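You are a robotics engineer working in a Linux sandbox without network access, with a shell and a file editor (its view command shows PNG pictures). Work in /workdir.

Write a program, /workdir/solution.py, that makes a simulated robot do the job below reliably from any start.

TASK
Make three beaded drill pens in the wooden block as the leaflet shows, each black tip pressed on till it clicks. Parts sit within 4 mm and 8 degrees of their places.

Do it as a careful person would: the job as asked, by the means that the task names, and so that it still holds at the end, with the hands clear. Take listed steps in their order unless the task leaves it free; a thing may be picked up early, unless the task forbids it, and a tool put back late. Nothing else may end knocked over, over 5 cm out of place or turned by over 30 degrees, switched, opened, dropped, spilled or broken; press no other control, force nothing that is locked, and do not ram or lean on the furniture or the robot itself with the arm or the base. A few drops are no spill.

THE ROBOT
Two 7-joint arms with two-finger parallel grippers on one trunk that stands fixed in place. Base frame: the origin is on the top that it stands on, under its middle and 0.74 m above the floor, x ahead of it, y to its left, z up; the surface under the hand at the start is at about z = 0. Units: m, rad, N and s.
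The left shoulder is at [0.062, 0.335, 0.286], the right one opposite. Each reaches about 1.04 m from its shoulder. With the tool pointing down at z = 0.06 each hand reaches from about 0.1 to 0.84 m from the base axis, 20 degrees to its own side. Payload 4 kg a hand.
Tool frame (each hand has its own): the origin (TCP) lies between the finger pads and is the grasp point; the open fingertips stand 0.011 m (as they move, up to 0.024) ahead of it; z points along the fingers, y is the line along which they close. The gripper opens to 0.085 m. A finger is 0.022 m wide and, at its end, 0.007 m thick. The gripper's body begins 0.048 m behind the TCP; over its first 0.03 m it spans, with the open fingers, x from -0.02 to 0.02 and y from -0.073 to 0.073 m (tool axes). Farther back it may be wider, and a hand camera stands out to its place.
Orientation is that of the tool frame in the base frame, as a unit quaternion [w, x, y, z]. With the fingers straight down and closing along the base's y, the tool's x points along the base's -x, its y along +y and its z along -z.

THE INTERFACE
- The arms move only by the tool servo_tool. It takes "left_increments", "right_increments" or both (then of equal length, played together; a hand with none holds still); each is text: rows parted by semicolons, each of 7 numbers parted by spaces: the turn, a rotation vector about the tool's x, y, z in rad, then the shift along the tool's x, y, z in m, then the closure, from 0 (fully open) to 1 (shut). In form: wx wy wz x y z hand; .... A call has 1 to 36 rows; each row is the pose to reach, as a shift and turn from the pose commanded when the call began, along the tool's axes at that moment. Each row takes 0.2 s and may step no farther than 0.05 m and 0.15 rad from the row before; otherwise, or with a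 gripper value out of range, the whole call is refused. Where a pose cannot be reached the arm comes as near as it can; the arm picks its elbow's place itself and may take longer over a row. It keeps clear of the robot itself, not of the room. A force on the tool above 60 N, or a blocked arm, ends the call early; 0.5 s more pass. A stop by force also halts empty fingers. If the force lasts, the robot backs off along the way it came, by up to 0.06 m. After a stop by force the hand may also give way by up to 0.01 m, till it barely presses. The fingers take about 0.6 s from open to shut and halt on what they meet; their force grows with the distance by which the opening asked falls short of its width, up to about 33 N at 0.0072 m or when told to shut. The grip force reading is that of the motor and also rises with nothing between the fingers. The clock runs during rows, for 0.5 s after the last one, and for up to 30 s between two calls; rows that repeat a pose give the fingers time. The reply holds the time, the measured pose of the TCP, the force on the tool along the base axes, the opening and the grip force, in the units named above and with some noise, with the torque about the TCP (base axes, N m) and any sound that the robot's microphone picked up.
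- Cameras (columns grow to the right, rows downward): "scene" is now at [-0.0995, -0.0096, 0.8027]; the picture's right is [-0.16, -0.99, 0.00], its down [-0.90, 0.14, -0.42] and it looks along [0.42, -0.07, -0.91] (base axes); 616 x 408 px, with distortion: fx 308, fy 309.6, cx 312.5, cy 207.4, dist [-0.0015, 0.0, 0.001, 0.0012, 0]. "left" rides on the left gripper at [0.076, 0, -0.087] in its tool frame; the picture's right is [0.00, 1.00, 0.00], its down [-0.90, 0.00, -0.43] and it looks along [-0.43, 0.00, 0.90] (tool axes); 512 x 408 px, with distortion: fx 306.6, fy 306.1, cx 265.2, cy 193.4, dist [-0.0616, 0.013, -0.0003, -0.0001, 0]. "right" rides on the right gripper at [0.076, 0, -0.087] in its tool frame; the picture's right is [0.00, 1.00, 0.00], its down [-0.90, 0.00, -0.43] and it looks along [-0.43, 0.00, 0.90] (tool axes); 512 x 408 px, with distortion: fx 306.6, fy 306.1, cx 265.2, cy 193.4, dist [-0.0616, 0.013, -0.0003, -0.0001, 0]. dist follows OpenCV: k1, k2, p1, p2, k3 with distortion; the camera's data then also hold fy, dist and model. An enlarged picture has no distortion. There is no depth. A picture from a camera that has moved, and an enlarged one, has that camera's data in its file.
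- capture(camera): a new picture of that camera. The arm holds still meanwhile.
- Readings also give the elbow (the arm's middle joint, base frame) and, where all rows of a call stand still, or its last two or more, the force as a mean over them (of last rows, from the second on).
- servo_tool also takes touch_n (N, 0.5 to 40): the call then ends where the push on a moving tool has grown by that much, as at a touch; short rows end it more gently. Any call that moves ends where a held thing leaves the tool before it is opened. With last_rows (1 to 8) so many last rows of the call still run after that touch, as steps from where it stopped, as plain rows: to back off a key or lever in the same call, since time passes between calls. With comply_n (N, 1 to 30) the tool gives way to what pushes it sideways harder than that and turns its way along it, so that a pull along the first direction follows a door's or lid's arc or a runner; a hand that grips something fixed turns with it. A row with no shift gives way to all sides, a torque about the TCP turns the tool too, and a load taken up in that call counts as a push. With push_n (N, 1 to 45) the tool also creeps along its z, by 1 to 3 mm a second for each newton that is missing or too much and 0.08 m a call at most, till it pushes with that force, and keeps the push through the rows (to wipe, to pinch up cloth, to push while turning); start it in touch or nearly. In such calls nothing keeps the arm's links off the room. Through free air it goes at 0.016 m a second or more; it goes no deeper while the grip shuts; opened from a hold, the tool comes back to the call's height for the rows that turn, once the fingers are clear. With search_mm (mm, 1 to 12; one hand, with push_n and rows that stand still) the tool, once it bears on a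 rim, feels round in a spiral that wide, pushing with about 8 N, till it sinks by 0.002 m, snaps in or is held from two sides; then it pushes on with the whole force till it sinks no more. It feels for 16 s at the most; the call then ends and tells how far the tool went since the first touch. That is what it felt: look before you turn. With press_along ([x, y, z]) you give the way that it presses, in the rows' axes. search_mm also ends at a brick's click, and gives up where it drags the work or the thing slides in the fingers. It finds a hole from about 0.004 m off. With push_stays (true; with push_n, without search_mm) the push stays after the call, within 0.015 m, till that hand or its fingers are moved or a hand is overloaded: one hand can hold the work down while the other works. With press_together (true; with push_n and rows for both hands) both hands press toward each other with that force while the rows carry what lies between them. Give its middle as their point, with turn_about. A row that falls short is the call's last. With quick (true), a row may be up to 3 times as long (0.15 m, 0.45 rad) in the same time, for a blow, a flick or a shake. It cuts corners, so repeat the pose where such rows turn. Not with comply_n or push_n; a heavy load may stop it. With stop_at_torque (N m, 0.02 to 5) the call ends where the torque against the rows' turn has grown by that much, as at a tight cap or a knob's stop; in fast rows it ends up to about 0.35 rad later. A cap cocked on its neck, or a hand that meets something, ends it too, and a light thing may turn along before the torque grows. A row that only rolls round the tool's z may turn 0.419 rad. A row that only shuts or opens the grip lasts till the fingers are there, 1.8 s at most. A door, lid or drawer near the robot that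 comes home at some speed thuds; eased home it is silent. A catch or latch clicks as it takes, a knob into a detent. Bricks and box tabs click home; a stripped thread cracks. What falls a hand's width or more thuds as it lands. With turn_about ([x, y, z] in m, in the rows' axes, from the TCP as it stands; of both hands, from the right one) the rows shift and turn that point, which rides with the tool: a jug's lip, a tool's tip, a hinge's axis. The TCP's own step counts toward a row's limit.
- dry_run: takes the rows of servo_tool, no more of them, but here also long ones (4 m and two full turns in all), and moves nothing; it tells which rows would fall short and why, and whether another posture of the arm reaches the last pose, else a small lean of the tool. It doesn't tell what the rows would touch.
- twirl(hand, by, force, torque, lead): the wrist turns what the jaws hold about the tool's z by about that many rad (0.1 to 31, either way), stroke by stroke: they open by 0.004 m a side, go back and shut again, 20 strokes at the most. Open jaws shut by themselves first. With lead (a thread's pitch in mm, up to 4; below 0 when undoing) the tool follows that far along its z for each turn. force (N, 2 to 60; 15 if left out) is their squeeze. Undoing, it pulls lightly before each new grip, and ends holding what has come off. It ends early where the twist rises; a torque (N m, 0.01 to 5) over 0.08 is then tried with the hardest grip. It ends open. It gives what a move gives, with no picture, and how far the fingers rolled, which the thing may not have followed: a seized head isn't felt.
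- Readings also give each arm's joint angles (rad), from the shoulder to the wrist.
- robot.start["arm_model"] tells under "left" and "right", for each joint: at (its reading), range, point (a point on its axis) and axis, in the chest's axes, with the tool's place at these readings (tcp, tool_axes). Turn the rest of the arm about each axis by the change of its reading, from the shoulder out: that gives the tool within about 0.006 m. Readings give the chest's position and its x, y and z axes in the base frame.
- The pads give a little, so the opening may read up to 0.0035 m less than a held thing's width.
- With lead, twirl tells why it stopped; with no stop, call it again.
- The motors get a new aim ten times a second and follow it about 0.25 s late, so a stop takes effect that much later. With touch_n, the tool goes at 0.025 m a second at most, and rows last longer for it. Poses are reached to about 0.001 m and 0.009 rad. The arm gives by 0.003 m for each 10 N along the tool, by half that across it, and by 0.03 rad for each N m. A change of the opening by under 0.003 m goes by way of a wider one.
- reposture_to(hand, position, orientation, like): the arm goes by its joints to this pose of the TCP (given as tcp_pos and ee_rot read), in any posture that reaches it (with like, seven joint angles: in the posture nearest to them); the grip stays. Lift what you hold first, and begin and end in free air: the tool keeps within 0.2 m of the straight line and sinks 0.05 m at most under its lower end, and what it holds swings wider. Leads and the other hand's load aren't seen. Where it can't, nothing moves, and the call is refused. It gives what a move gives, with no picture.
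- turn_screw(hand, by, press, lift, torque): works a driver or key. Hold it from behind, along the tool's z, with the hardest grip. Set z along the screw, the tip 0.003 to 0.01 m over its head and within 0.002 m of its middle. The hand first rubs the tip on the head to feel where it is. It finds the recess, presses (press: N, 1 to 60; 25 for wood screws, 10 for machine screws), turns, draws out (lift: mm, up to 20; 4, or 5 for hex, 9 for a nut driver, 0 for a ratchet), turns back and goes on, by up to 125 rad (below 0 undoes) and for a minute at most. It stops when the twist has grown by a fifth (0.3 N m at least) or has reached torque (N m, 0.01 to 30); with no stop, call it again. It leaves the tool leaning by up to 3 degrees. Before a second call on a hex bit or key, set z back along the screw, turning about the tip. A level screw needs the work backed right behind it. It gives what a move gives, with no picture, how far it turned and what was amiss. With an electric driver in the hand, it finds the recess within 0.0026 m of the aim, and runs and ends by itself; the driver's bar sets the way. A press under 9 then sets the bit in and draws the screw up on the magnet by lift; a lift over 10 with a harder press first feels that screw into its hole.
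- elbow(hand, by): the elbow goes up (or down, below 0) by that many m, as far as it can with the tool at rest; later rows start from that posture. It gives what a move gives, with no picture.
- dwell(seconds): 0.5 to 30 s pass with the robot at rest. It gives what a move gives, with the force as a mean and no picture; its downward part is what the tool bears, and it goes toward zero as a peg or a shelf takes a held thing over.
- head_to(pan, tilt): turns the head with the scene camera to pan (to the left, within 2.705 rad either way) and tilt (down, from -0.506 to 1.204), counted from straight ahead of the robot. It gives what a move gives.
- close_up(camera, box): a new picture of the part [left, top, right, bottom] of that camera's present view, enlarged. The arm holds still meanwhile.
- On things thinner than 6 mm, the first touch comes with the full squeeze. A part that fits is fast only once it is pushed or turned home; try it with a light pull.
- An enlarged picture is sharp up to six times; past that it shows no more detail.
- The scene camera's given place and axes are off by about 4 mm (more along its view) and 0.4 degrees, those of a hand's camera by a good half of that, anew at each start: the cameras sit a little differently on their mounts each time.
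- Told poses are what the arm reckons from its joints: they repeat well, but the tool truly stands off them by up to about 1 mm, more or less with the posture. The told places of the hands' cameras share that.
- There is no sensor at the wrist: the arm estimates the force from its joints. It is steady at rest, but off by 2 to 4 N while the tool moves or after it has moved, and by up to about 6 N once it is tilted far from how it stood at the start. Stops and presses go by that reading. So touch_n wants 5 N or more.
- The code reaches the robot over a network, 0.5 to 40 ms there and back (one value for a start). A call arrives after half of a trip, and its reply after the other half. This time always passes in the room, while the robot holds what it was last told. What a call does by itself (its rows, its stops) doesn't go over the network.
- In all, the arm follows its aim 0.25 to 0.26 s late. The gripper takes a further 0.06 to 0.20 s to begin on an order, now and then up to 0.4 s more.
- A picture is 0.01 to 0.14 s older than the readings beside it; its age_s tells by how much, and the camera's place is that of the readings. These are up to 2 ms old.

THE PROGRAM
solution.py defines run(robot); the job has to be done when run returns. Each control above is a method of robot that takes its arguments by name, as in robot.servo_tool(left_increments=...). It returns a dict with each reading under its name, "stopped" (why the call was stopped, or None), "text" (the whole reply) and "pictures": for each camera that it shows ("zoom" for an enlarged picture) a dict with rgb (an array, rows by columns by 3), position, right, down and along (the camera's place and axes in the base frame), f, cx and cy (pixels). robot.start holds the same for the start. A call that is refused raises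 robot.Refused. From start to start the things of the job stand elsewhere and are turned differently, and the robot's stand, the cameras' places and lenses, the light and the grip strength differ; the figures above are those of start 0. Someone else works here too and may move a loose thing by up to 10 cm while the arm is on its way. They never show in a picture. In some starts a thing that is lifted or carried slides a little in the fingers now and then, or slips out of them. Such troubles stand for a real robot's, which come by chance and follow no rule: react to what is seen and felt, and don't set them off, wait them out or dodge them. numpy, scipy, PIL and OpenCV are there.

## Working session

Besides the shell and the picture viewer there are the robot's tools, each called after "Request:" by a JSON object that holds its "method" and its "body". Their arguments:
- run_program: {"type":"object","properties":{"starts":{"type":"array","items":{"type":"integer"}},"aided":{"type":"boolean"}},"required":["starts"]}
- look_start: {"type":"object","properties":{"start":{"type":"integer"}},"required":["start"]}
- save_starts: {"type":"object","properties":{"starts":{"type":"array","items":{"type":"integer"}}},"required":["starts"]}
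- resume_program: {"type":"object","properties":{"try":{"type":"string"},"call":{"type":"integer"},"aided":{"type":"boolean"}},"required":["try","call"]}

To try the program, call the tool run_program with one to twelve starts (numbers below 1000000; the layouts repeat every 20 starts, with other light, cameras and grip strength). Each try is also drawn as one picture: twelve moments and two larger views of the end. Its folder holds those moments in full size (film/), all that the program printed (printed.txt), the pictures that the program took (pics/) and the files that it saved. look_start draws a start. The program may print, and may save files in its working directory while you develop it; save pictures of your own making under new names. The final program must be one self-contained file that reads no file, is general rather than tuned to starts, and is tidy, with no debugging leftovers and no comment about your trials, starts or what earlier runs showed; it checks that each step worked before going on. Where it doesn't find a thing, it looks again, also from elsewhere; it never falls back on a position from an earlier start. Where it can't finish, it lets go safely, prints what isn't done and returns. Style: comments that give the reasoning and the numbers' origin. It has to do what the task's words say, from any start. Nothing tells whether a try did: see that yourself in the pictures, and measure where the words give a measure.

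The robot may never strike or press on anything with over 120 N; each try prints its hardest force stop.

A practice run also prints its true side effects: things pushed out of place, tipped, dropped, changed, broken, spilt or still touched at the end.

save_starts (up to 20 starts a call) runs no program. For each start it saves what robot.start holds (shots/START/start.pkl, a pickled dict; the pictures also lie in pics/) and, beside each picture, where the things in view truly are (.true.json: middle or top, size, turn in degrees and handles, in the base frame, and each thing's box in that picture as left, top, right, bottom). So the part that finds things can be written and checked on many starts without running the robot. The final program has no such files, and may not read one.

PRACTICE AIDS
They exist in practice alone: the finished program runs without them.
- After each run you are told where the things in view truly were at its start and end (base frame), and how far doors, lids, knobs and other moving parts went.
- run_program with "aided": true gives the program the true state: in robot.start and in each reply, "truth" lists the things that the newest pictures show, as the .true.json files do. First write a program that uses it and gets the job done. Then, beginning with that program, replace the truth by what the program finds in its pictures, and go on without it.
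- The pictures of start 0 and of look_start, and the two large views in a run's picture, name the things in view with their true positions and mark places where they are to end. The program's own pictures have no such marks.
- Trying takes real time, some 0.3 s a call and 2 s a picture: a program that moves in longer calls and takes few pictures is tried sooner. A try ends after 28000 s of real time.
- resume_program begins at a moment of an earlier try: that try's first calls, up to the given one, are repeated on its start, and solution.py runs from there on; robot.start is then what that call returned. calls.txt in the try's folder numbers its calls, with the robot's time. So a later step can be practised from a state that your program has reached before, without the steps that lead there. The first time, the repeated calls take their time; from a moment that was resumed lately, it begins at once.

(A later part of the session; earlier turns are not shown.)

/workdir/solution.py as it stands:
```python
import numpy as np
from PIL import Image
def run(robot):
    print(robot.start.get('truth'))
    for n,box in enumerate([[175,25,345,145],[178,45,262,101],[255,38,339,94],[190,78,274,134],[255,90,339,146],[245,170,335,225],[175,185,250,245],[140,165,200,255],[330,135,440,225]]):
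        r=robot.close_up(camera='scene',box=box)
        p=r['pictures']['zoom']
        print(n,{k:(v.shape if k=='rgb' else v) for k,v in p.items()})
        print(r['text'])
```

View /tmp/m4.png

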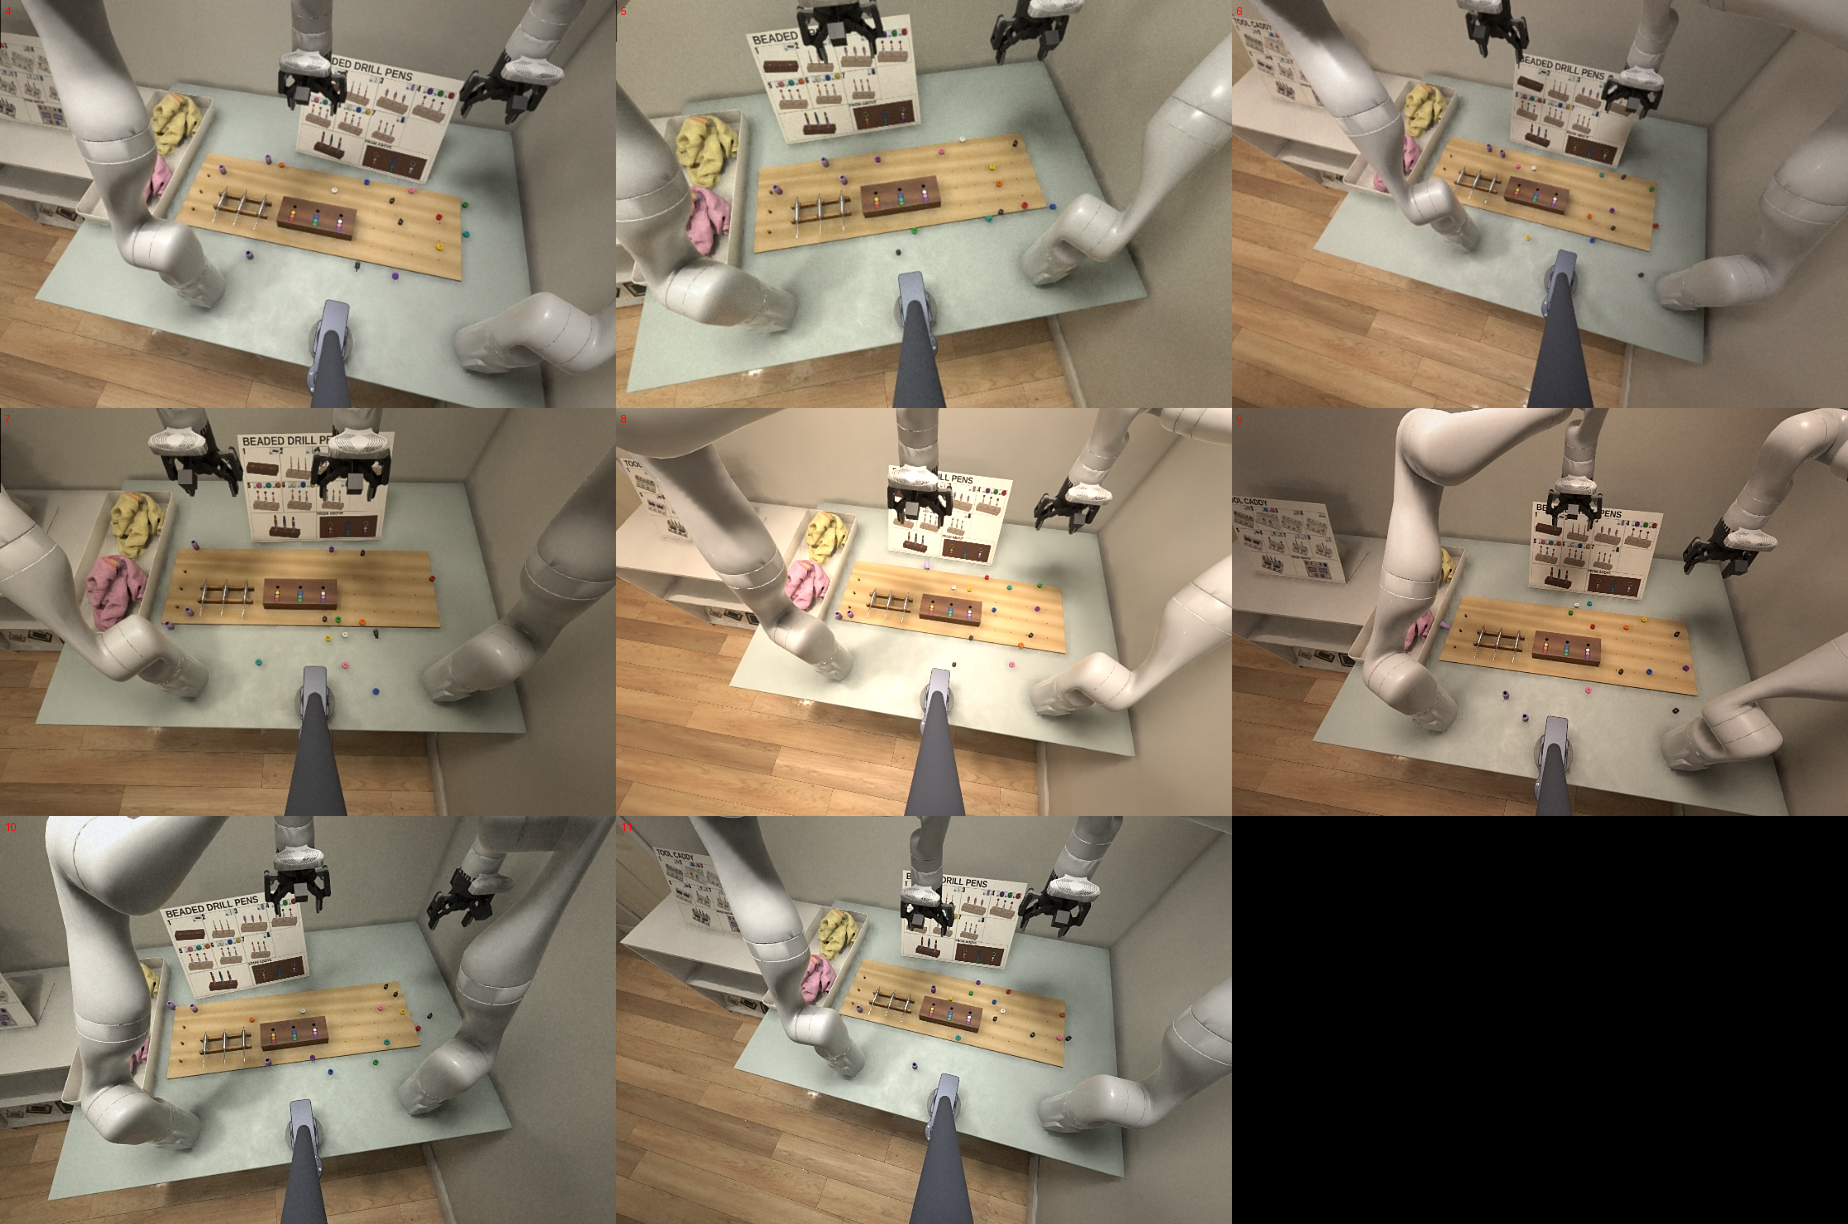

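View /tmp/m12.png

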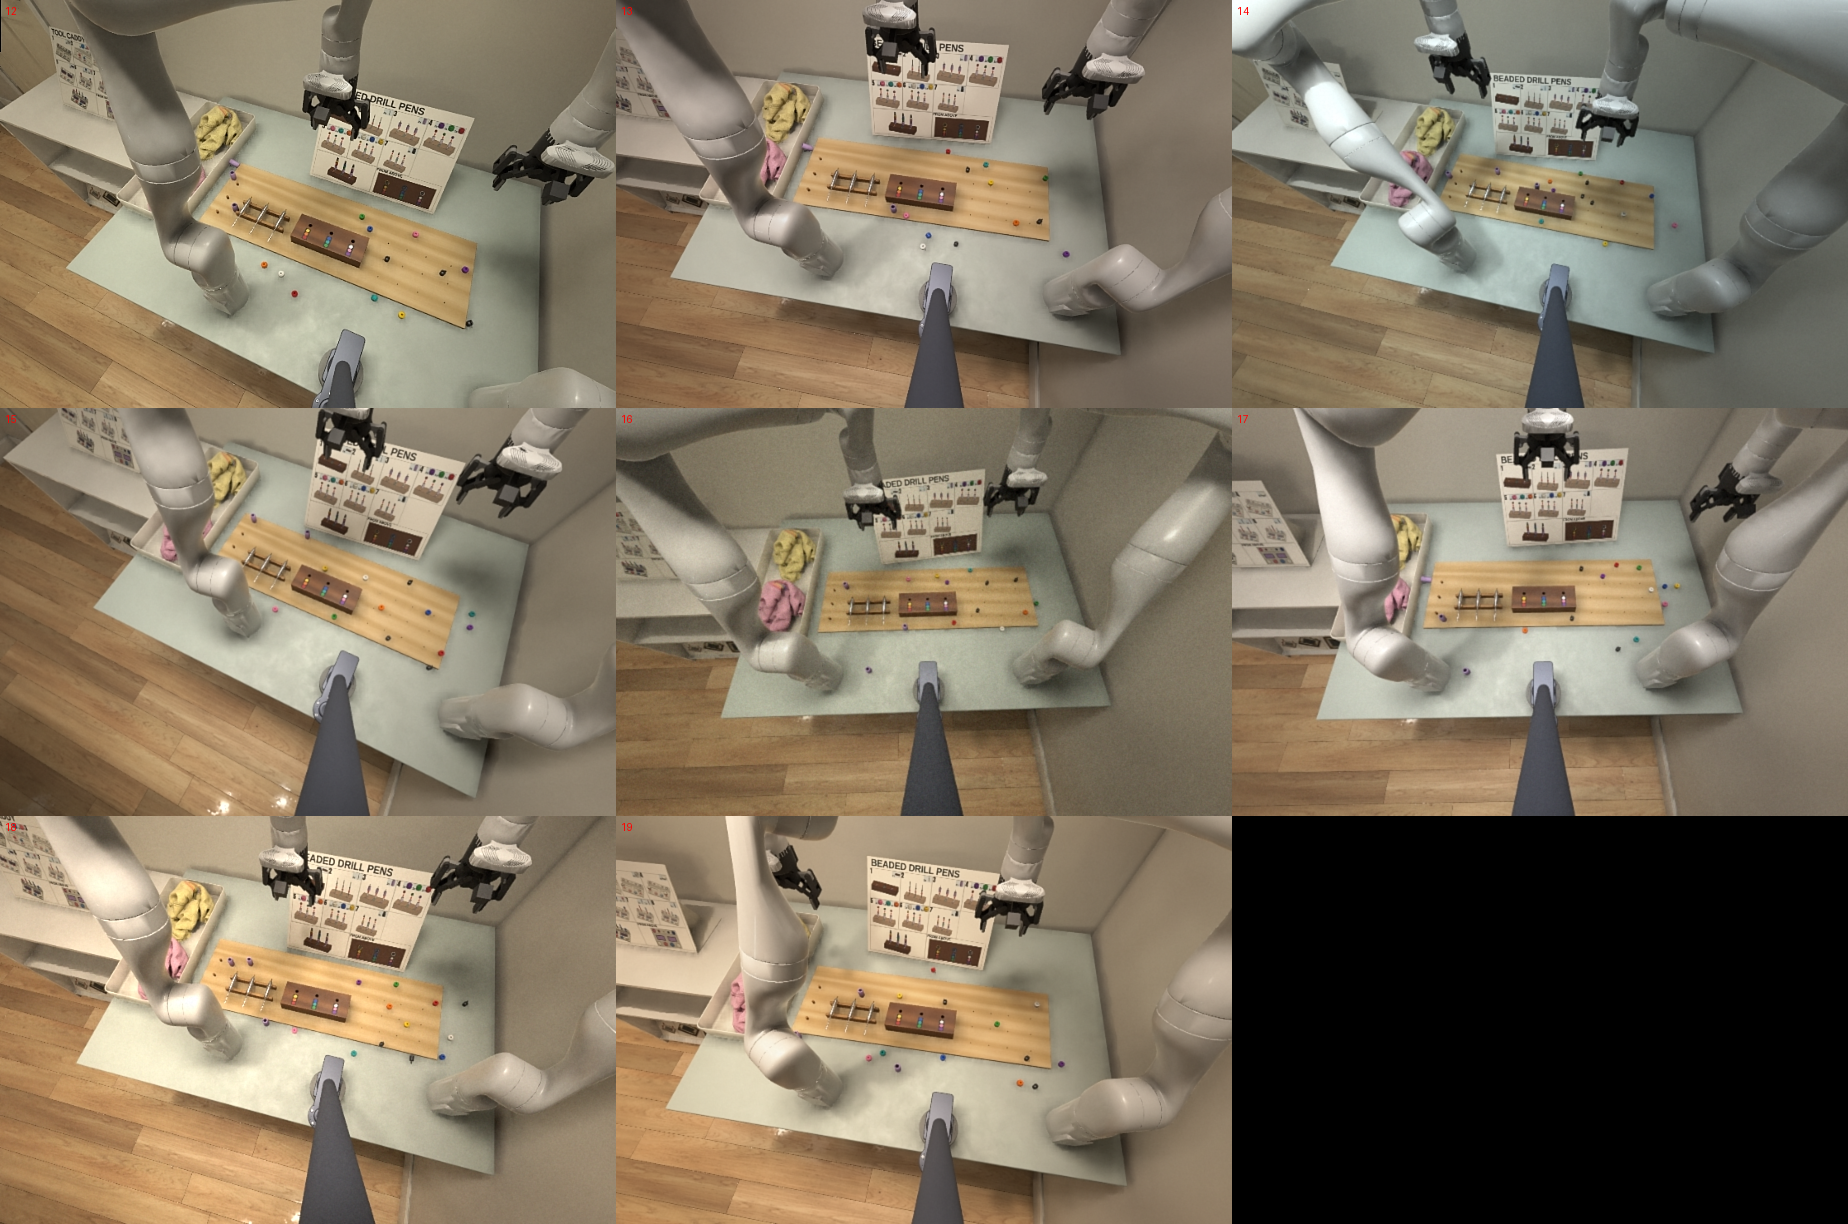

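```bash
mkdir -p /workdir/dev && cd /workdir && cat > dev/xlib.py <<'EOF'
import time
import numpy as np
import cv2
from scipy.spatial.transform import Rotation as Rot
np.set_printoptions(precision=4, suppress=True, linewidth=160)
DOWN = np.diag([-1.0, 1.0, -1.0])
def unit(v):
    v=np.asarray(v,float); return v/np.linalg.norm(v)
def rotv(v): return Rot.from_rotvec(v).as_matrix()
def logm(R): return Rot.from_matrix(R).as_rotvec()
def rz(a): return rotv([0,0,a])
def ry(a): return rotv([0,a,0])
def rx(a): return rotv([a,0,0])
def ori(yaw,tilt=0):
    # yaw: azimuth of the camera side; tilt>0 camera goes up
    return rz(np.radians(yaw)+np.pi)@DOWN@ry(np.radians(tilt))
class X:
    def __init__(s,robot):
        s.robot=robot; s.r=robot.start; s.cl={'left':0,'right':0}
        s.cmd={h:s.pose(h) for h in s.cl}
    def pose(s,h):
        q=s.r[h+'_ee_rot']
        return np.array(s.r[h+'_tcp_pos']),Rot.from_quat([q[1],q[2],q[3],q[0]]).as_matrix()
    def call(s,name,**k):
        t=time.time(); r=getattr(s.robot,name)(**k); s.dt=time.time()-t
        if 'left_tcp_pos' in r: s.r=r
        return r
    def state(s,h,tag=''):
        r=s.r; p,R=s.pose(h)
        print(tag,h,'t',r['clock'],'real %.1f'%s.dt,'p',p,'err',(p-s.cmd[h][0])*1000,logm(R@s.cmd[h][1].T)*1000,'q',r[h+'_joint angles'],'elb',r[h+'_elbow'],'F',r[h+'_wrist_force'],'w',r[h+'_gripper_width'],r[h+'_grip_force'],r['stopped'])
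    def move(s,h,p,R=None,cl=None,step=0.04,astep=0.13,hold=0,turn=None,**k):
        p0,R0=s.cmd[h]; p=np.array(p,float)
        if R is None: R=R0
        if cl is not None: s.cl[h]=cl
        w=logm(R@R0.T) if turn is None else np.array(turn)
        n=max(1,int(np.ceil(max(np.linalg.norm(p-p0)/step,np.linalg.norm(w)/astep))))
        poses=[(p0+(p-p0)*i/n,rotv(w*i/n)@R0) for i in range(1,n+1)]+[(p,R)]*hold
        while poses:
            ch,poses=poses[:20],poses[20:]
            a,A=s.cmd[h]
            rows=';'.join(' '.join('%.5f'%x for x in [*logm(A.T@B),*(A.T@(b-a)),s.cl[h]]) for b,B in ch)
            r=s.call('servo_tool',**{h+'_increments':rows},**k)
            s.cmd[h]=ch[-1]
            if r['stopped']:
                print('STOPPED',r['stopped']); s.cmd[h]=s.pose(h); break
        return r
    def cap(s,cam):
        return s.call('capture',camera=cam)['pictures'][cam]
    def zoom(s,cam,P,z=6,pic=None):
        if pic is None: pic=s.cap(cam)
        d=np.array(P)-pic['position']
        x,y=d@pic['right']/(d@pic['along']),d@pic['down']/(d@pic['along'])
        u,v=pic['cx']+pic['f']*x,pic['cy']+pic['f']*y
        H,W=pic['rgb'].shape[:2]
        u=np.clip(u,W/2/z,W-W/2/z); v=np.clip(v,H/2/z,H-H/2/z)
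        return s.call('close_up',camera=cam,box=[int(u-W/2/z),int(v-H/2/z),int(u+W/2/z),int(v+H/2/z)])['pictures']['zoom']
def look_pose(P,yaw,tilt,dist):
    R=ori(yaw,tilt)
    along=R@unit([-0.43,0,0.903])
    return np.array(P)-along*dist-R@np.array([0.076,0,-0.087]),R
EOF
cat > dev/e1.py <<'EOF'
def run(robot):
    x=X(robot)
    r=x.move('right',[0.40,-0.40,0.35],ori(150)); x.state('right','a'); print(r['text']); print(list(r['pictures']))
    r=x.move('left',[0.40,0.10,0.30],ori(180)); x.state('left','a')
    for yaw in (150,120,90,45,0):
        x.move('left',[0.35,0.10,0.30],ori(yaw)); x.state('left','yaw%d'%yaw)
    x.cap('scene'); print('cap',x.dt)
    # barrels from above
    p,R=look_pose([0.286,0.215,0.034],0,25,0.22); x.move('left',p,R); x.state('left','barrel')
    pic=x.cap('left'); print('cap',x.dt)
    for P,z in (([0.286,0.215,0.034],2.2),([0.325,0.215,0.034],6),([0.245,0.215,0.034],6)):
        x.zoom('left',P,z,pic); print('zoom',x.dt)
    p,R=look_pose([0.30,0.015,0.04],0,25,0.25); x.move('left',p,R); x.state('left','block')
    pic=x.cap('left'); x.zoom('left',[0.30,0.015,0.04],6,pic)
    p,R=look_pose([0.404,0.202,0.03],0,25,0.2); x.move('left',p,R); x.state('left','grip')
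    x.zoom('left',[0.404,0.202,0.03],6)
    p,R=look_pose([0.402,0.042,0.02],0,25,0.2); x.move('left',p,R); x.state('left','pink')
    pic=x.cap('left'); x.zoom('left',[0.402,0.042,0.02],6,pic); x.zoom('left',[0.424,0.076,0.02],6,pic)
    x.move('left',[0.35,0.25,0.30],ori(0))
    p,R=look_pose([0.379,-0.253,0.02],150,-25,0.2); x.move('right',p,R); x.state('right','tip')
    pic=x.cap('right'); x.zoom('right',[0.379,-0.253,0.02],6,pic); x.zoom('right',[0.401,-0.334,0.02],6,pic)
    x.cap('scene')
    print(robot.dry_run(right_increments='0 0 0 0 0 0.03 0; 0 0 0 0.9 0 0 0;0 0 2.5 0 0 0 0'))
EOF
cat dev/xlib.py dev/e1.py > solution.py
python3 -c "
exec(open('dev/xlib.py').read())
print(ori(180)); print(ori(0,25), ori(0,25)@[-0.43,0,0.9], ori(0,25)@[0.076,0,-0.087])"
```

```text
[[-1.  0.  0.]
 [ 0.  1.  0.]
 [ 0.  0. -1.]]
[[ 0.9063 -0.      0.4226]
 [-0.     -1.     -0.    ]
 [ 0.4226  0.     -0.9063]] [-0.0094  0.     -0.9974] [ 0.0321 -0.      0.111 ]
```

Request:
{"method": "run_program", "body": {"starts": [0]}}

```text
start 0: the program ran to its end; ended at 22 s after 30 calls; force stops 0; side effects: none; picture: runs/004_start0/film.png
truly, at the start (base frame, m): silver pen barrel middle [0.286, 0.275, 0.034], turned 90.0 degrees; lilac pen grip middle [0.086, 0.166, 0.017], turned -54.0 degrees; red bead middle [0.453, -0.026, 0.017], turned -158.0 degrees; orange bead middle [0.401, -0.334, 0.016], turned 102.0 degrees; yellow bead middle [0.188, 0.011, 0.008], turned -10.0 degrees; silver pen barrel middle [0.286, 0.215, 0.034], turned 90.0 degrees; lilac pen grip middle [0.404, 0.202, 0.026], turned 116.0 degrees; green bead middle [0.374, -0.118, 0.017], turned -35.0 degrees; teal bead middle [0.234, -0.224, 0.016], turned 14.0 degrees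; blue bead middle [0.452, -0.1, 0.017], turned -24.0 degrees; silver pen barrel middle [0.286, 0.155, 0.034], turned 90.0 degrees; lilac pen grip middle [0.421, 0.355, 0.026], turned 168.0 degrees; purple bead middle [0.143, -0.265, 0.008], turned -125.0 degrees; pink bead middle [0.402, 0.042, 0.016], turned -179.0 degrees; white bead middle [0.424, 0.076, 0.017], turned 164.0 degrees; black placer tip middle [0.379, -0.253, 0.021], turned -96.0 degrees
truly, at the end (base frame, m): silver pen barrel middle [0.286, 0.275, 0.034], turned 90.0 degrees; lilac pen grip middle [0.086, 0.166, 0.017], turned -54.0 degrees; red bead middle [0.453, -0.026, 0.017], turned -158.0 degrees; orange bead middle [0.401, -0.334, 0.016], turned 102.0 degrees; yellow bead middle [0.188, 0.011, 0.008], turned -10.0 degrees; silver pen barrel middle [0.286, 0.215, 0.034], turned 90.0 degrees; lilac pen grip middle [0.404, 0.202, 0.026], turned 116.0 degrees; green bead middle [0.374, -0.118, 0.017], turned -35.0 degrees; teal bead middle [0.234, -0.224, 0.016], turned 14.0 degrees; blue bead middle [0.452, -0.1, 0.017], turned -24.0 degrees; silver pen barrel middle [0.286, 0.155, 0.034], turned 90.0 degrees; purple bead middle [0.143, -0.265, 0.008], turned -125.0 degrees; pink bead middle [0.402, 0.042, 0.016], turned -179.0 degrees; white bead middle [0.424, 0.076, 0.017], turned 164.0 degrees; black placer tip middle [0.379, -0.253, 0.021], turned -96.0 degrees; black placer tip middle [0.456, -0.151, 0.021], turned -106.0 degrees
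] err [0.7 0.5 0.4] [-1.7312  0.9995 -1.7566] q [-0.253, 0.436, -1.316, 1.672, 0.429, 1.368, 3.061] elb [0.2249, 0.3832, 0.67] F [-0.5, 0.4, 0.5] w 0.0852 0.0 None
yaw90 left t 7.6 real 2.5 p [0.3504 0.0996 0.2999] err [ 0.4 -0.4 -0.1] [-4.2433  1.4144  0.    ] q [-0.197, 0.916, -1.888, 1.674, 0.871, 1.749, 3.06] elb [0.3809, 0.4082, 0.5472] F [0.5, 0.3, -1.8] w 0.0852 0.0 None
yaw45 left t 8.8 real 1.4 p [0.3488 0.0994 0.2992] err [-1.2 -0.6 -0.8] [  3.7392   1.5488 538.7916] q [-0.037, 1.159, -2.157, 1.677, 1.033, 2.051, 3.056] elb [0.4431, 0.3589, 0.4591] F [1.0, -0.3, -1.2] w 0.0852 0.1 None
yaw0 left t 9.5 real 0.9 p [0.3481 0.0996 0.2994] err [-1.9 -0.4 -0.6] [   4.3058   -2.1529 1315.415 ] q [-0.035, 1.157, -2.157, 1.679, 1.031, 2.051, 3.061] elb [0.442, 0.359, 0.4599] F [1.0, 0.3, -0.2] w 0.0852 0.1 None
cap 1.135655403137207
barrel left t 11.3 real 2.0 p [0.2134 0.0373 0.1418] err [ -42.2675 -177.7      -1.225 ] [  -0.739    -3.8908 1315.9019] q [0.552, 1.155, -1.511, 1.799, 0.974, 1.815, 2.646] elb [0.3919, 0.1392, 0.4619] F [0.0, 0.5, 1.5] w 0.0852 0.0 None
cap 1.00095534324646
zoom 0.6527810096740723
zoom 0.6279120445251465
zoom 0.5418803691864014
block left t 13.1 real 2.1 p [0.3586 0.0103 0.1687] err [ 88.6899  -4.7    -10.3241] [  -7.5104    0.3116 1316.9449] q [0.414, 1.239, -1.587, 1.471, 1.213, 2.049, 3.061] elb [0.427, 0.182, 0.429] F [-0.4, -0.5, -1.1] w 0.0852 0.2 None
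grip left t 15.1 real 1.7 p [0.2042 0.1574 0.1071] err [-169.3058  -44.6     -11.9257] [ -12.1744   -1.7893 1317.5299] q [0.363, 1.105, -1.513, 2.217, 0.958, 1.602, 2.494] elb [0.4129, 0.2081, 0.4798] F [0.6, -0.1, 0.5] w 0.0852 0.0 None
pink left t 16.7 real 1.7 p [0.3577 0.116  0.0981] err [-13.8058  74.     -10.9257] [  -3.7747    1.9484 1320.6389] q [0.171, 1.22, -1.454, 1.857, 1.196, 1.796, 2.986] elb [0.4491, 0.2739, 0.436] F [-1.7, 0.9, -0.3] w 0.0852 0.0 None
tip right t 22.1 real 3.7 p [ 0.3363 -0.2285  0.1005] err [-0.6144  0.2018 -0.0846] [-0.0025 -2.3526 -2.891 ] q [0.403, 0.398, -0.494, 2.489, 1.288, 0.644, 0.564] elb [0.21, -0.2731, 0.675] F [0.7, -1.0, 0.9] w 0.0852 0.0 None
{'stopped': None, 'text': 'right hand would fall short: row 2, 3 (row 2: joint 4 at its end (1 is at the shoulder); short by 0.842 m and 0.0 rad; another posture of the arm reaches the last pose)', 'right hand would fall short': 'row 2, 3 (row 2: joint 4 at its end (1 is at the shoulder); short by 0.842 m and 0.0 rad; another posture of the arm reaches the last pose)', 'pictures': {}}
```

```bash
cd /workdir; d=$(ls -d runs/* | tail -1); cat $d/printed.txt; ls $d/pics | grep png | tr '\n' ' '
```

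```text
a right t 1.6 real 1.9 p [ 0.3994 -0.4     0.35  ] err [-0.6  0.   0. ] [-0.5178 -1.9326  3.5539] q [-1.239, 0.305, -1.351, 1.606, 0.3, 1.471, 2.489] elb [0.09, -0.4479, 0.6889] F [-1.3, -0.3, 0.7] w 0.0852 0.0 None
clock: 1.6
left_tcp_pos: [0.4564, 0.0487, 0.3697]
left_ee_rot: [-0.001, 0.0, 1.0, 0.0]
left_wrist_force: [0.4, -1.7, -0.8]
left_ft_torque: [0.13, 0.0, -0.02]
left_gripper_width: 0.0852
left_grip_force: 0.1
left_joint angles: [0.438, 0.443, -0.311, 1.11, 0.131, 1.609, 2.428]
left_elbow: [0.2241, 0.26, 0.6672]
right_tcp_pos: [0.3994, -0.4, 0.35]
right_ee_rot: [0.001, 0.257, 0.966, 0.0]
right_wrist_force: [-1.3, -0.3, 0.7]
right_ft_torque: [0.16, -0.19, -0.03]
right_gripper_width: 0.0852
right_grip_force: 0.0
right_joint angles: [-1.239, 0.305, -1.351, 1.606, 0.3, 1.471, 2.489]
right_elbow: [0.09, -0.4479, 0.6889]
right joints allow a turn about the tool's z of: [5.76, -1.396]
chest position: [0.0001, -0.0001, 0.2857]
chest axes: [[1.0, 0.0, 0.0], [0.0, 1.0, 0.0], [0.0, 0.0, 1.0]]
head pan, tilt: [-0.157, 1.134]
[]
a left t 2.7 real 1.3 p [0.4001 0.1    0.3003] err [0.1 0.  0.3] [-2. -2.  0.] q [0.342, 0.278, -0.33, 1.573, 0.093, 1.307, 2.459] elb [0.1689, 0.2971, 0.691] F [-0.6, -0.6, -1.7] w 0.0852 0.0 None
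yaw150 left t 4.3 real 1.7 p [0.3504 0.1001 0.3002] err [0.4 0.1 0.2] [-1.9311  0.5174 -2.2422] q [0.297, 0.194, -0.445, 1.688, 0.084, 1.279, 2.908] elb [0.1369, 0.313, 0.6989] F [1.2, -0.4, -0.9] w 0.0852 0.0 None
yaw120 left t 6.1 real 1.9 p [0.3507 0.1005 0.3004] err [0.7 0.5 0.4] [-1.7312  0.9995 -1.7566] q [-0.253, 0.436, -1.316, 1.672, 0.429, 1.368, 3.061] elb [0.2249, 0.3832, 0.67] F [-0.5, 0.4, 0.5] w 0.0852 0.0 None
yaw90 left t 7.6 real 2.5 p [0.3504 0.0996 0.2999] err [ 0.4 -0.4 -0.1] [-4.2433  1.4144  0.    ] q [-0.197, 0.916, -1.888, 1.674, 0.871, 1.749, 3.06] elb [0.3809, 0.4082, 0.5472] F [0.5, 0.3, -1.8] w 0.0852 0.0 None
yaw45 left t 8.8 real 1.4 p [0.3488 0.0994 0.2992] err [-1.2 -0.6 -0.8] [  3.7392   1.5488 538.7916] q [-0.037, 1.159, -2.157, 1.677, 1.033, 2.051, 3.056] elb [0.4431, 0.3589, 0.4591] F [1.0, -0.3, -1.2] w 0.0852 0.1 None
yaw0 left t 9.5 real 0.9 p [0.3481 0.0996 0.2994] err [-1.9 -0.4 -0.6] [   4.3058   -2.1529 1315.415 ] q [-0.035, 1.157, -2.157, 1.679, 1.031, 2.051, 3.061] elb [0.442, 0.359, 0.4599] F [1.0, 0.3, -0.2] w 0.0852 0.1 None
cap 1.135655403137207
barrel left t 11.3 real 2.0 p [0.2134 0.0373 0.1418] err [ -42.2675 -177.7      -1.225 ] [  -0.739    -3.8908 1315.9019] q [0.552, 1.155, -1.511, 1.799, 0.974, 1.815, 2.646] elb [0.3919, 0.1392, 0.4619] F [0.0, 0.5, 1.5] w 0.0852 0.0 None
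cap 1.00095534324646
zoom 0.6527810096740723
zoom 0.6279120445251465
zoom 0.5418803691864014
block left t 13.1 real 2.1 p [0.3586 0.0103 0.1687] err [ 88.6899  -4.7    -10.3241] [  -7.5104    0.3116 1316.9449] q [0.414, 1.239, -1.587, 1.471, 1.213, 2.049, 3.061] elb [0.427, 0.182, 0.429] F [-0.4, -0.5, -1.1] w 0.0852 0.2 None
grip left t 15.1 real 1.7 p [0.2042 0.1574 0.1071] err [-169.3058  -44.6     -11.9257] [ -12.1744   -1.7893 1317.5299] q [0.363, 1.105, -1.513, 2.217, 0.958, 1.602, 2.494] elb [0.4129, 0.2081, 0.4798] F [0.6, -0.1, 0.5] w 0.0852 0.0 None
pink left t 16.7 real 1.7 p [0.3577 0.116  0.0981] err [-13.8058  74.     -10.9257] [  -3.7747    1.9484 1320.6389] q [0.171, 1.22, -1.454, 1.857, 1.196, 1.796, 2.986] elb [0.4491, 0.2739, 0.436] F [-1.7, 0.9, -0.3] w 0.0852 0.0 None
tip right t 22.1 real 3.7 p [ 0.3363 -0.2285  0.1005] err [-0.6144  0.2018 -0.0846] [-0.0025 -2.3526 -2.891 ] q [0.403, 0.398, -0.494, 2.489, 1.288, 0.644, 0.564] elb [0.21, -0.2731, 0.675] F [0.7, -1.0, 0.9] w 0.0852 0.0 None
{'stopped': None, 'text': 'right hand would fall short: row 2, 3 (row 2: joint 4 at its end (1 is at the shoulder); short by 0.842 m and 0.0 rad; another posture of the arm reaches the last pose)', 'right hand would fall short': 'row 2, 3 (row 2: joint 4 at its end (1 is at the shoulder); short by 0.842 m and 0.0 rad; another posture of the arm reaches the last pose)', 'pictures': {}}
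000_left.png 000_right.png 000_scene.png 009_scene.png 011_left.png 012_zoom.png 013_zoom.png 014_zoom.png 016_left.png 017_zoom.png 020_left.png 021_zoom.png 023_left.png 024_zoom.png 025_zoom.png 029_right.png 030_zoom.png 031_zoom.png 032_scene.png 
```

```bash
cd /workdir; cat > dev/mont.py <<'EOF'
import sys,glob
from PIL import Image, ImageDraw
def mont(files,cols=3,w=512,out='/tmp/a.png'):
    ims=[Image.open(f).convert('RGB') for f in files]
    h=int(w*0.8)
    W=Image.new('RGB',(w*cols,h*((len(ims)+cols-1)//cols)))
    for i,(im,f) in enumerate(zip(ims,files)):
        s=min(w/im.width,h/im.height); im=im.resize((int(im.width*s),int(im.height*s)),Image.LANCZOS)
        ImageDraw.Draw(im).text((3,3),f.split('/')[-1][:-4],fill=(255,0,0))
        W.paste(im,((i%cols)*w,(i//cols)*h))
    W.save(out)
if __name__=='__main__':
    run=sorted(glob.glob('/workdir/runs/%s*'%sys.argv[1]))[-1]
    cols=int(sys.argv[2]); w=int(sys.argv[3])
    fs=[]
    for a in sys.argv[4:]:
        if a=='all': fs+=sorted(glob.glob(run+'/pics/*.png'))[3:]
        elif '-' in a and a[0].isdigit():
            lo,hi=map(int,a.split('-')); fs+=[f for f in sorted(glob.glob(run+'/pics/*.png'),key=lambda f:int(f.split('/')[-1].split('_')[0])) if lo<=int(f.split('/')[-1].split('_')[0])<=hi]
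        elif a.isdigit(): fs+=sorted(glob.glob(run+'/pics/%03d_*.png'%int(a)))
        else: fs+=sorted(glob.glob(run+'/'+a))
    mont(fs,cols,w)
EOF
python3 dev/mont.py 004 3 512 9 11 29 30 31 32
```

```text
(no output)
```

View /tmp/a.png

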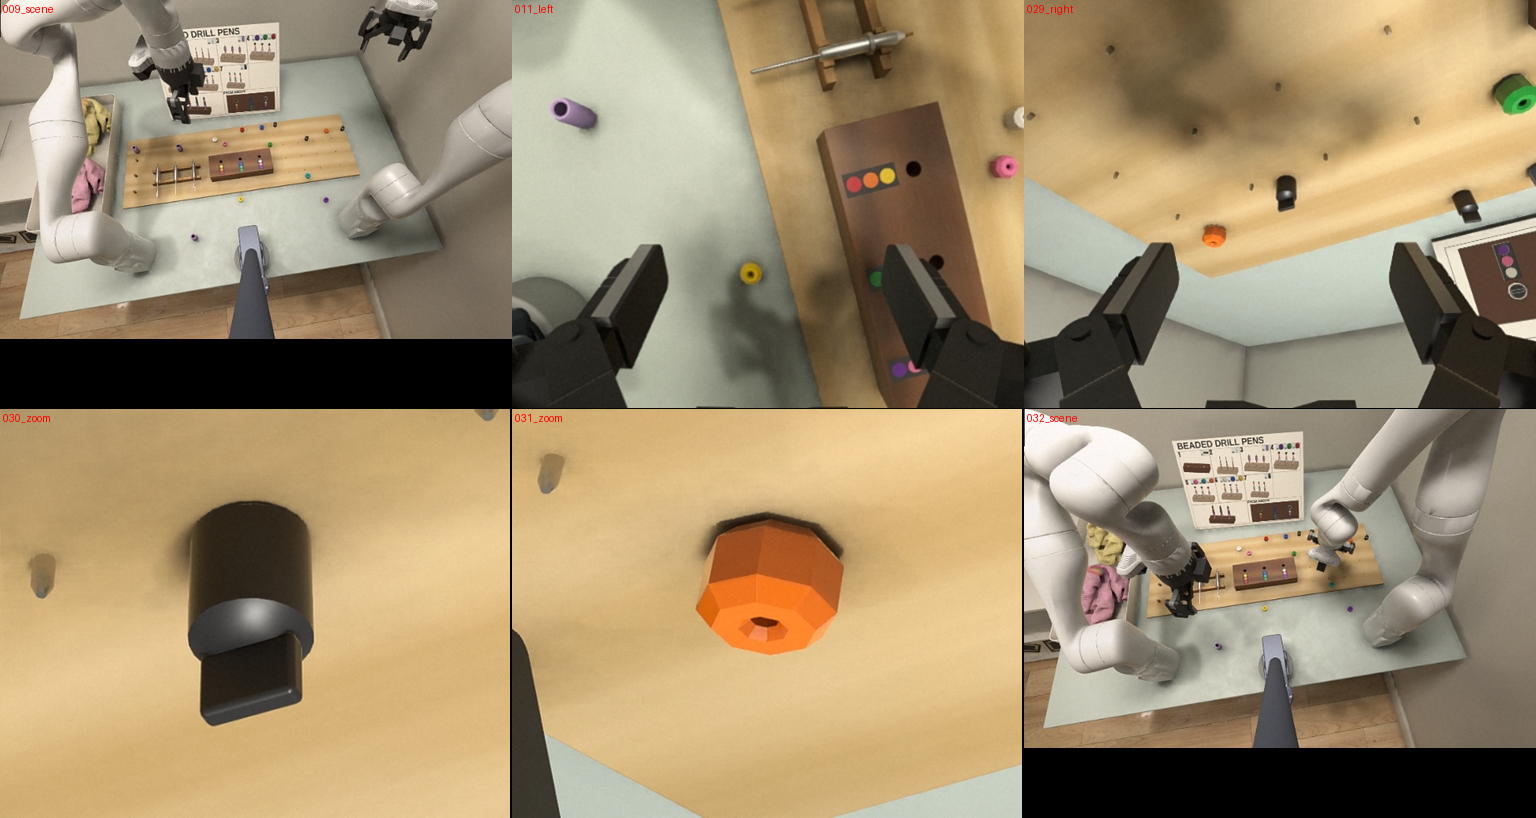

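```bash
cd /workdir; cat > /tmp/k.py <<'EOF'
exec(open('dev/xlib.py').read())
import pickle
for s in (0,1,7):
  st=pickle.load(open(f'shots/{s}/start.pkl','rb'))
  for h in ('left','right'):
    m=st['arm_model'][h]; P=np.array(m['point']); A=np.array(m['axis']); q=-np.array(m['at'])
    R=np.eye(3); t=np.zeros(3); Ps=[];As=[]
    for i in range(7):
        Ps.append(R@P[i]+t); As.append(R@A[i])
        Ri=rotv(unit(A[i])*q[i]); t=t+R@(P[i]-Ri@P[i]); R=R@Ri
    if s==0: print(h); print(np.c_[Ps,As]); 
    print(s,h,R@m['tcp']+t, (R@np.array(m['tool_axes']).T).ravel(), st['chest position'], m['range'][3], m['range'][5])
EOF
python3 /tmp/k.py
```

```text
left
[[ 0.06    0.33   -0.1283  0.      0.     -1.    ]
 [ 0.06    0.3354 -0.      0.      1.      0.    ]
 [ 0.06    0.3418  0.2104  0.      0.      1.    ]
 [ 0.06    0.3354  0.4208  0.0001  1.      0.    ]
 [ 0.06    0.329   0.6292  0.0001  0.      1.    ]
 [ 0.0601  0.3288  0.7351  0.0002  1.      0.    ]
 [ 0.0601  0.3286  0.9025  0.0002 -0.0001  1.    ]]
0 left [0.0602 0.3286 1.0446] [-1.     -0.0003  0.0002  0.0003 -1.     -0.0001  0.0002 -0.0001  1.    ] [0.0001, -0.0001, 0.2857] [0.03491, 2.53073] [-2.04204, 2.04204]
right
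[[ 0.06   -0.33   -0.1283  0.      0.      1.    ]
 [ 0.06   -0.3354  0.      0.      1.      0.    ]
 [ 0.06   -0.3417  0.2104 -0.0001  0.     -1.    ]
 [ 0.06   -0.3353  0.4207  0.0001  1.      0.0001]
 [ 0.06   -0.329   0.6291 -0.0001  0.     -1.    ]
 [ 0.06   -0.3288  0.7351  0.0002  1.      0.0001]
 [ 0.0601 -0.3287  0.9025 -0.0001  0.0002 -1.    ]]
0 right [ 0.0601 -0.3287  1.0446] [-1.     -0.0003  0.0001  0.0003 -1.     -0.0002  0.0001 -0.0002  1.    ] [0.0001, -0.0001, 0.2857] [0.03491, 2.53073] [-2.04204, 2.04204]
1 left [0.0599 0.3287 1.0447] [-1.     -0.0001 -0.0001  0.0001 -1.      0.     -0.0001  0.      1.    ] [-0.0, -0.0, 0.2856] [0.03491, 2.53073] [-2.04204, 2.04204]
1 right [ 0.06   -0.3286  1.0447] [-1.      0.0001  0.0001 -0.0001 -1.      0.      0.0001  0.      1.    ] [-0.0, -0.0, 0.2856] [0.03491, 2.53073] [-2.04204, 2.04204]
7 left [0.0601 0.3286 1.0446] [-1.     -0.0002 -0.      0.0002 -1.     -0.     -0.     -0.      1.    ] [-0.0001, -0.0, 0.2857] [0.03491, 2.53073] [-2.04204, 2.04204]
7 right [ 0.0598 -0.3288  1.0447] [-1.      0.      0.     -0.     -1.     -0.0001  0.     -0.0001  1.    ] [-0.0001, -0.0, 0.2857] [0.03491, 2.53073] [-2.04204, 2.04204]
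```

```bash
cd /workdir; cat >> dev/xlib.py <<'EOF'
SG={'left':np.array([-1,1,1,1,1,1,1.]),'right':np.array([1,1,-1,1,-1,1,-1.])}
LIM=np.array([3.054,2.199,3.054,2.53,3.054,2.042,3.054])
def wrap(a): return (a+np.pi)%(2*np.pi)-np.pi
def ik_all(h,p,R,sw=np.radians(np.arange(-60,61,5))):
    S=np.array([0.06,0.33 if h=='left' else -0.33,0.2857]); L1,L2=0.4208,0.3143
    W=np.array(p)-0.3095*R[:,2]; d=np.linalg.norm(W-S); n=(W-S)/d
    c=(d*d-L1*L1-L2*L2)/(2*L1*L2)
    if abs(c)>1: return []
    a4=np.arccos(c); x=(d*d+L1*L1-L2*L2)/(2*d); r=np.sqrt(L1*L1-x*x)
    up=unit(np.array([0,0,1])-n*n[2]); side=np.cross(up,n); out=[]
    for s in sw:
        E=S+n*x+r*(up*np.cos(s)+side*np.sin(s)); u=(E-S)/L1
        for b in (1,-1):
            a1=np.arctan2(b*u[1],b*u[0]); a2=b*np.arccos(u[2]); A=rz(a1)@ry(a2)
            f=A.T@(W-E); a3=np.arctan2(f[1],f[0]); A=A@rz(a3)@ry(a4)
            M=A.T@R@rz(np.pi)
            for e in (1,-1):
                q=np.array([a1,a2,a3,a4,np.arctan2(e*M[1,2],e*M[0,2]),e*np.arccos(np.clip(M[2,2],-1,1)),np.arctan2(e*M[2,1],-e*M[2,0])])*SG[h]
                m=np.min(LIM-abs(q))
                if m>0.03: out.append((abs(s)+3*max(0,0.3-m)+(e<0)*0.5+0.2*abs(q[2])+0.2*abs(q[0]),q))
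    out.sort(key=lambda t:t[0]); return [q for _,q in out]
def jump(s,h,p,R):
    qs=ik_all(h,p,R)
    if not qs: print('no ik',p); return
    q=qs[0]; x=Rot.from_matrix(R).as_quat(); q0=np.array(s.r[h+'_joint angles']); t0=s.r['clock']
    try: s.call('reposture_to',hand=h,position=[float(v) for v in p],orientation=[float(x[i]) for i in (3,0,1,2)],like=[float(v) for v in q])
    except s.robot.Refused as e: print('REFUSED',e); return
    s.cmd[h]=(np.array(p),R)
    print('jump',h,'dq max %.2f'%abs(q-q0).max(),'dt %.1f'%(s.r['clock']-t0),'real %.1f'%s.dt,'q-like',(s.r[h+'_joint angles']-q).round(2),'q',q.round(2),'err',((s.pose(h)[0]-p)*1000).round(1),(logm(s.pose(h)[1]@R.T)*1000).round(1),s.r['stopped'])
X.jump=jump
EOF
cat > dev/e2.py <<'EOF'
def run(robot):
    x=X(robot)
    x.jump('right',[0.40,-0.35,0.35],ori(180))
    x.jump('left',[0.35,0.20,0.30],ori(0)); print(x.r['text'][:200], [k for k in x.r if k not in robot.start])
    def look(h,P,yaw,tilt,dist,zs):
        p,R=look_pose(P,yaw,tilt,dist); x.jump(h,p,R); pic=x.cap(h)
        for Q,z in zs: x.zoom(h,Q,z,pic)
    look('left',[0.286,0.215,0.034],0,25,0.22,(([0.286,0.215,0.034],2.2),([0.325,0.215,0.034],6),([0.245,0.215,0.034],6)))
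    look('left',[0.286,0.275,0.034],90,-20,0.22,(([0.286,0.275,0.034],2.0),))
    look('left',[0.404,0.202,0.03],0,25,0.2,(([0.404,0.202,0.03],6),))
    look('left',[0.402,0.042,0.02],0,25,0.2,(([0.402,0.042,0.02],6),([0.424,0.076,0.02],6)))
    look('left',[0.30,0.015,0.04],0,25,0.25,(([0.30,0.015,0.04],6),))
    look('left',[0.30,0.015,0.04],90,0,0.25,(([0.30,0.015,0.04],6),))
    look('left',[0.28,0.22,0.04],0,25,0.45,())
    look('left',[0.28,0.42,0.04],0,25,0.45,())
    look('left',[0.45,0.2,0.04],-90,25,0.45,())
    look('right',[0.30,-0.25,0.04],0,25,0.45,())
    look('right',[0.50,-0.15,0.04],90,25,0.45,())
    # the left hand as the right camera sees it
    p,R=look_pose([0.35,0.12,0.30],-90,-64.5,0.33); x.jump('right',[0.38,-0.3,0.4],ori(-90)); 
    x.jump('left',[0.35,0.12,0.22],ori(0)); x.jump('right',p,R); x.cap('right')
    x.jump('left',[0.35,0.12,0.22],ori(-90)); x.cap('right')
    for cl in (0,0.5,0.7,0.78,1):
        x.move('left',[0.35,0.12,0.22],cl=cl,hold=3); x.state('left',cl); x.zoom('right',[0.35,0.12,0.25],2.2)
    x.cap('left')
EOF
cat dev/xlib.py dev/e2.py > solution.py; python3 -c "
exec(open('dev/xlib.py').read())
print(ik_all('left',[0.4564, 0.0487, 0.3698],DOWN)[0]); print(ik_all('right',[0.4605, -0.2896, 0.3663],DOWN)[0])
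p,R=look_pose([0.35,0.12,0.30],-90,-64.5,0.33); print(p,R[:,2],ik_all('right',p,R)[:1])
"
```

```text
[ 0.6172  0.4209 -0.      1.1197  0.      1.6011  2.5244]
[-0.5794  0.3066 -0.9508  1.4253  0.2483  1.5355  2.784 ]
[ 0.35   -0.0988  0.3314] [ 0.      0.9026 -0.4305] [array([-0.1644,  0.2   ,  0.    ,  2.2083, -1.1506,  1.348 , -0.7437])]
```

Request:
{"method": "run_program", "body": {"starts": [0]}}

```text
start 0: the program ran to its end; ended at 101 s after 53 calls; force stops 0; side effects: none; picture: runs/005_start0/film.png
truly, at the start (base frame, m): silver pen barrel middle [0.286, 0.275, 0.034], turned 90.0 degrees; lilac pen grip middle [0.086, 0.166, 0.017], turned -54.0 degrees; red bead middle [0.453, -0.026, 0.017], turned -158.0 degrees; orange bead middle [0.401, -0.334, 0.016], turned 102.0 degrees; yellow bead middle [0.188, 0.011, 0.008], turned -10.0 degrees; silver pen barrel middle [0.286, 0.215, 0.034], turned 90.0 degrees; lilac pen grip middle [0.404, 0.202, 0.026], turned 116.0 degrees; green bead middle [0.374, -0.118, 0.017], turned -35.0 degrees; teal bead middle [0.234, -0.224, 0.016], turned 14.0 degrees; blue bead middle [0.452, -0.1, 0.017], turned -24.0 degrees; silver pen barrel middle [0.286, 0.155, 0.034], turned 90.0 degrees; lilac pen grip middle [0.421, 0.355, 0.026], turned 168.0 degrees; purple bead middle [0.143, -0.265, 0.008], turned -125.0 degrees; pink bead middle [0.402, 0.042, 0.016], turned -179.0 degrees; white bead middle [0.424, 0.076, 0.017], turned 164.0 degrees; black placer tip middle [0.379, -0.253, 0.021], turned -96.0 degrees
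truly, at the end (base frame, m): silver pen barrel middle [0.286, 0.275, 0.034], turned 90.0 degrees; lilac pen grip middle [0.086, 0.166, 0.017], turned -54.0 degrees; red bead middle [0.453, -0.026, 0.017], turned -158.0 degrees; orange bead middle [0.401, -0.334, 0.016], turned 102.0 degrees; yellow bead middle [0.188, 0.011, 0.008], turned -10.0 degrees; silver pen barrel middle [0.286, 0.215, 0.034], turned 90.0 degrees; lilac pen grip middle [0.404, 0.202, 0.026], turned 116.0 degrees; green bead middle [0.374, -0.118, 0.017], turned -35.0 degrees; teal bead middle [0.234, -0.224, 0.016], turned 14.0 degrees; blue bead middle [0.452, -0.1, 0.017], turned -24.0 degrees; silver pen barrel middle [0.286, 0.155, 0.034], turned 90.0 degrees; lilac pen grip middle [0.421, 0.355, 0.026], turned 168.0 degrees; purple bead middle [0.143, -0.265, 0.008], turned -125.0 degrees; pink bead middle [0.402, 0.042, 0.016], turned -179.0 degrees; white bead middle [0.424, 0.076, 0.017], turned 164.0 degrees; black placer tip middle [0.379, -0.253, 0.021], turned -96.0 degrees
] [-2.  -3.2 -0.4] None
jump left dq max 2.13 dt 7.0 real 4.3 q-like [-0.04  0.   -0.01  0.   -0.01  0.01  0.03] q [-0.98 -0.51 -0.    2.06 -0.37  1.35  1.01] err [-0.   0.1 -0.4] [-1.5 -1.2 -2.4] None
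jump left dq max 0.94 dt 3.1 real 2.1 q-like [-0.03  0.   -0.03 -0.    0.   -0.   -0.  ] q [-0.07  0.19  0.    1.51 -0.44  1.49  1.69] err [ 0.1 -0.4  0.4] [-2.8  0.   0. ] None
jump right dq max 1.91 dt 6.4 real 3.9 q-like [-0.04 -0.   -0.01  0.   -0.02 -0.01  0.03] q [ 0.78 -0.5  -0.    2.06  0.32  1.28 -0.83] err [-0.  -0.1 -0.1] [-2.4  0.7  1.5] None
jump right dq max 2.36 dt 7.5 real 4.5 q-like [-0.04  0.   -0.05 -0.    0.01 -0.   -0.01] q [ 0.05  0.31 -0.    1.35 -0.44  1.47  1.56] err [ 0.3 -0.1 -0. ] [-0.2  3.1 -0.8] None
jump right dq max 3.22 dt 10.0 real 5.9 q-like [ 0.11 -0.    0.12  0.   -0.   -0.    0.01] q [ 0.09  0.02  0.    1.54 -0.    1.58 -1.66] err [ 0.3  0.3 -0.2] [ 2.8 -0.   0. ] None
jump left dq max 2.32 dt 7.4 real 5.0 q-like [-0.01 -0.   -0.01  0.    0.   -0.    0.01] q [ 0.63  0.22 -0.    1.91  0.    1.01 -0.63] err [ 0.  -0.2  0. ] [-2. -2. -4.] None
jump right dq max 1.15 dt 4.0 real 3.2 q-like [0.01 0.   0.02 0.   0.   0.01 0.01] q [-0.16  0.2   0.    2.21 -1.15  1.35 -0.74] err [-0.3 -0.6  0. ] [2.4 1.6 2.7] None
jump left dq max 1.56 dt 5.3 real 3.1 q-like [-0.04  0.   -0.04  0.    0.01 -0.   -0.01] q [ 0.63  0.22 -0.    1.91  0.    1.01  0.94] err [0.2 0.  0. ] [-0.  -2.8  0. ] None
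0 left t 94.0 real 0.9 p [0.3502 0.12   0.22  ] err [0.2 0.  0. ] [-0.     -2.8289  0.    ] q [0.588, 0.22, -0.042, 1.911, 0.012, 1.009, 0.935] elb [0.139, 0.284, 0.6971] F [-0.2, 1.3, -1.0] w 0.0852 0.0 None
0.5 left t 96.0 real 1.2 p [0.3502 0.12   0.2199] err [ 0.2  0.  -0.1] [-0.     -2.8289  0.    ] q [0.588, 0.22, -0.042, 1.911, 0.012, 1.009, 0.935] elb [0.139, 0.284, 0.6971] F [-0.5, 1.2, -0.7] w 0.042 0.0 None
0.7 left t 97.6 real 1.1 p [0.3502 0.12   0.2199] err [ 0.2  0.  -0.1] [-0.     -2.8289  0.    ] q [0.588, 0.22, -0.042, 1.911, 0.012, 1.009, 0.935] elb [0.139, 0.284, 0.6971] F [-0.8, 1.6, -0.6] w 0.0252 0.1 None
0.78 left t 99.4 real 1.2 p [0.3502 0.12   0.2198] err [ 0.2  0.  -0.2] [-0.     -2.8289  0.    ] q [0.588, 0.22, -0.042, 1.911, 0.012, 1.007, 0.935] elb [0.139, 0.284, 0.6971] F [-1.5, 1.2, -0.3] w 0.0184 0.1 None
1 left t 101.2 real 1.1 p [0.3502 0.12   0.2198] err [ 0.2  0.  -0.2] [-0.     -2.8289  0.    ] q [0.588, 0.22, -0.042, 1.911, 0.012, 1.007, 0.935] elb [0.1389, 0.2842, 0.696] F [-1.7, 1.3, -0.4] w 0.0 24.2 None
```

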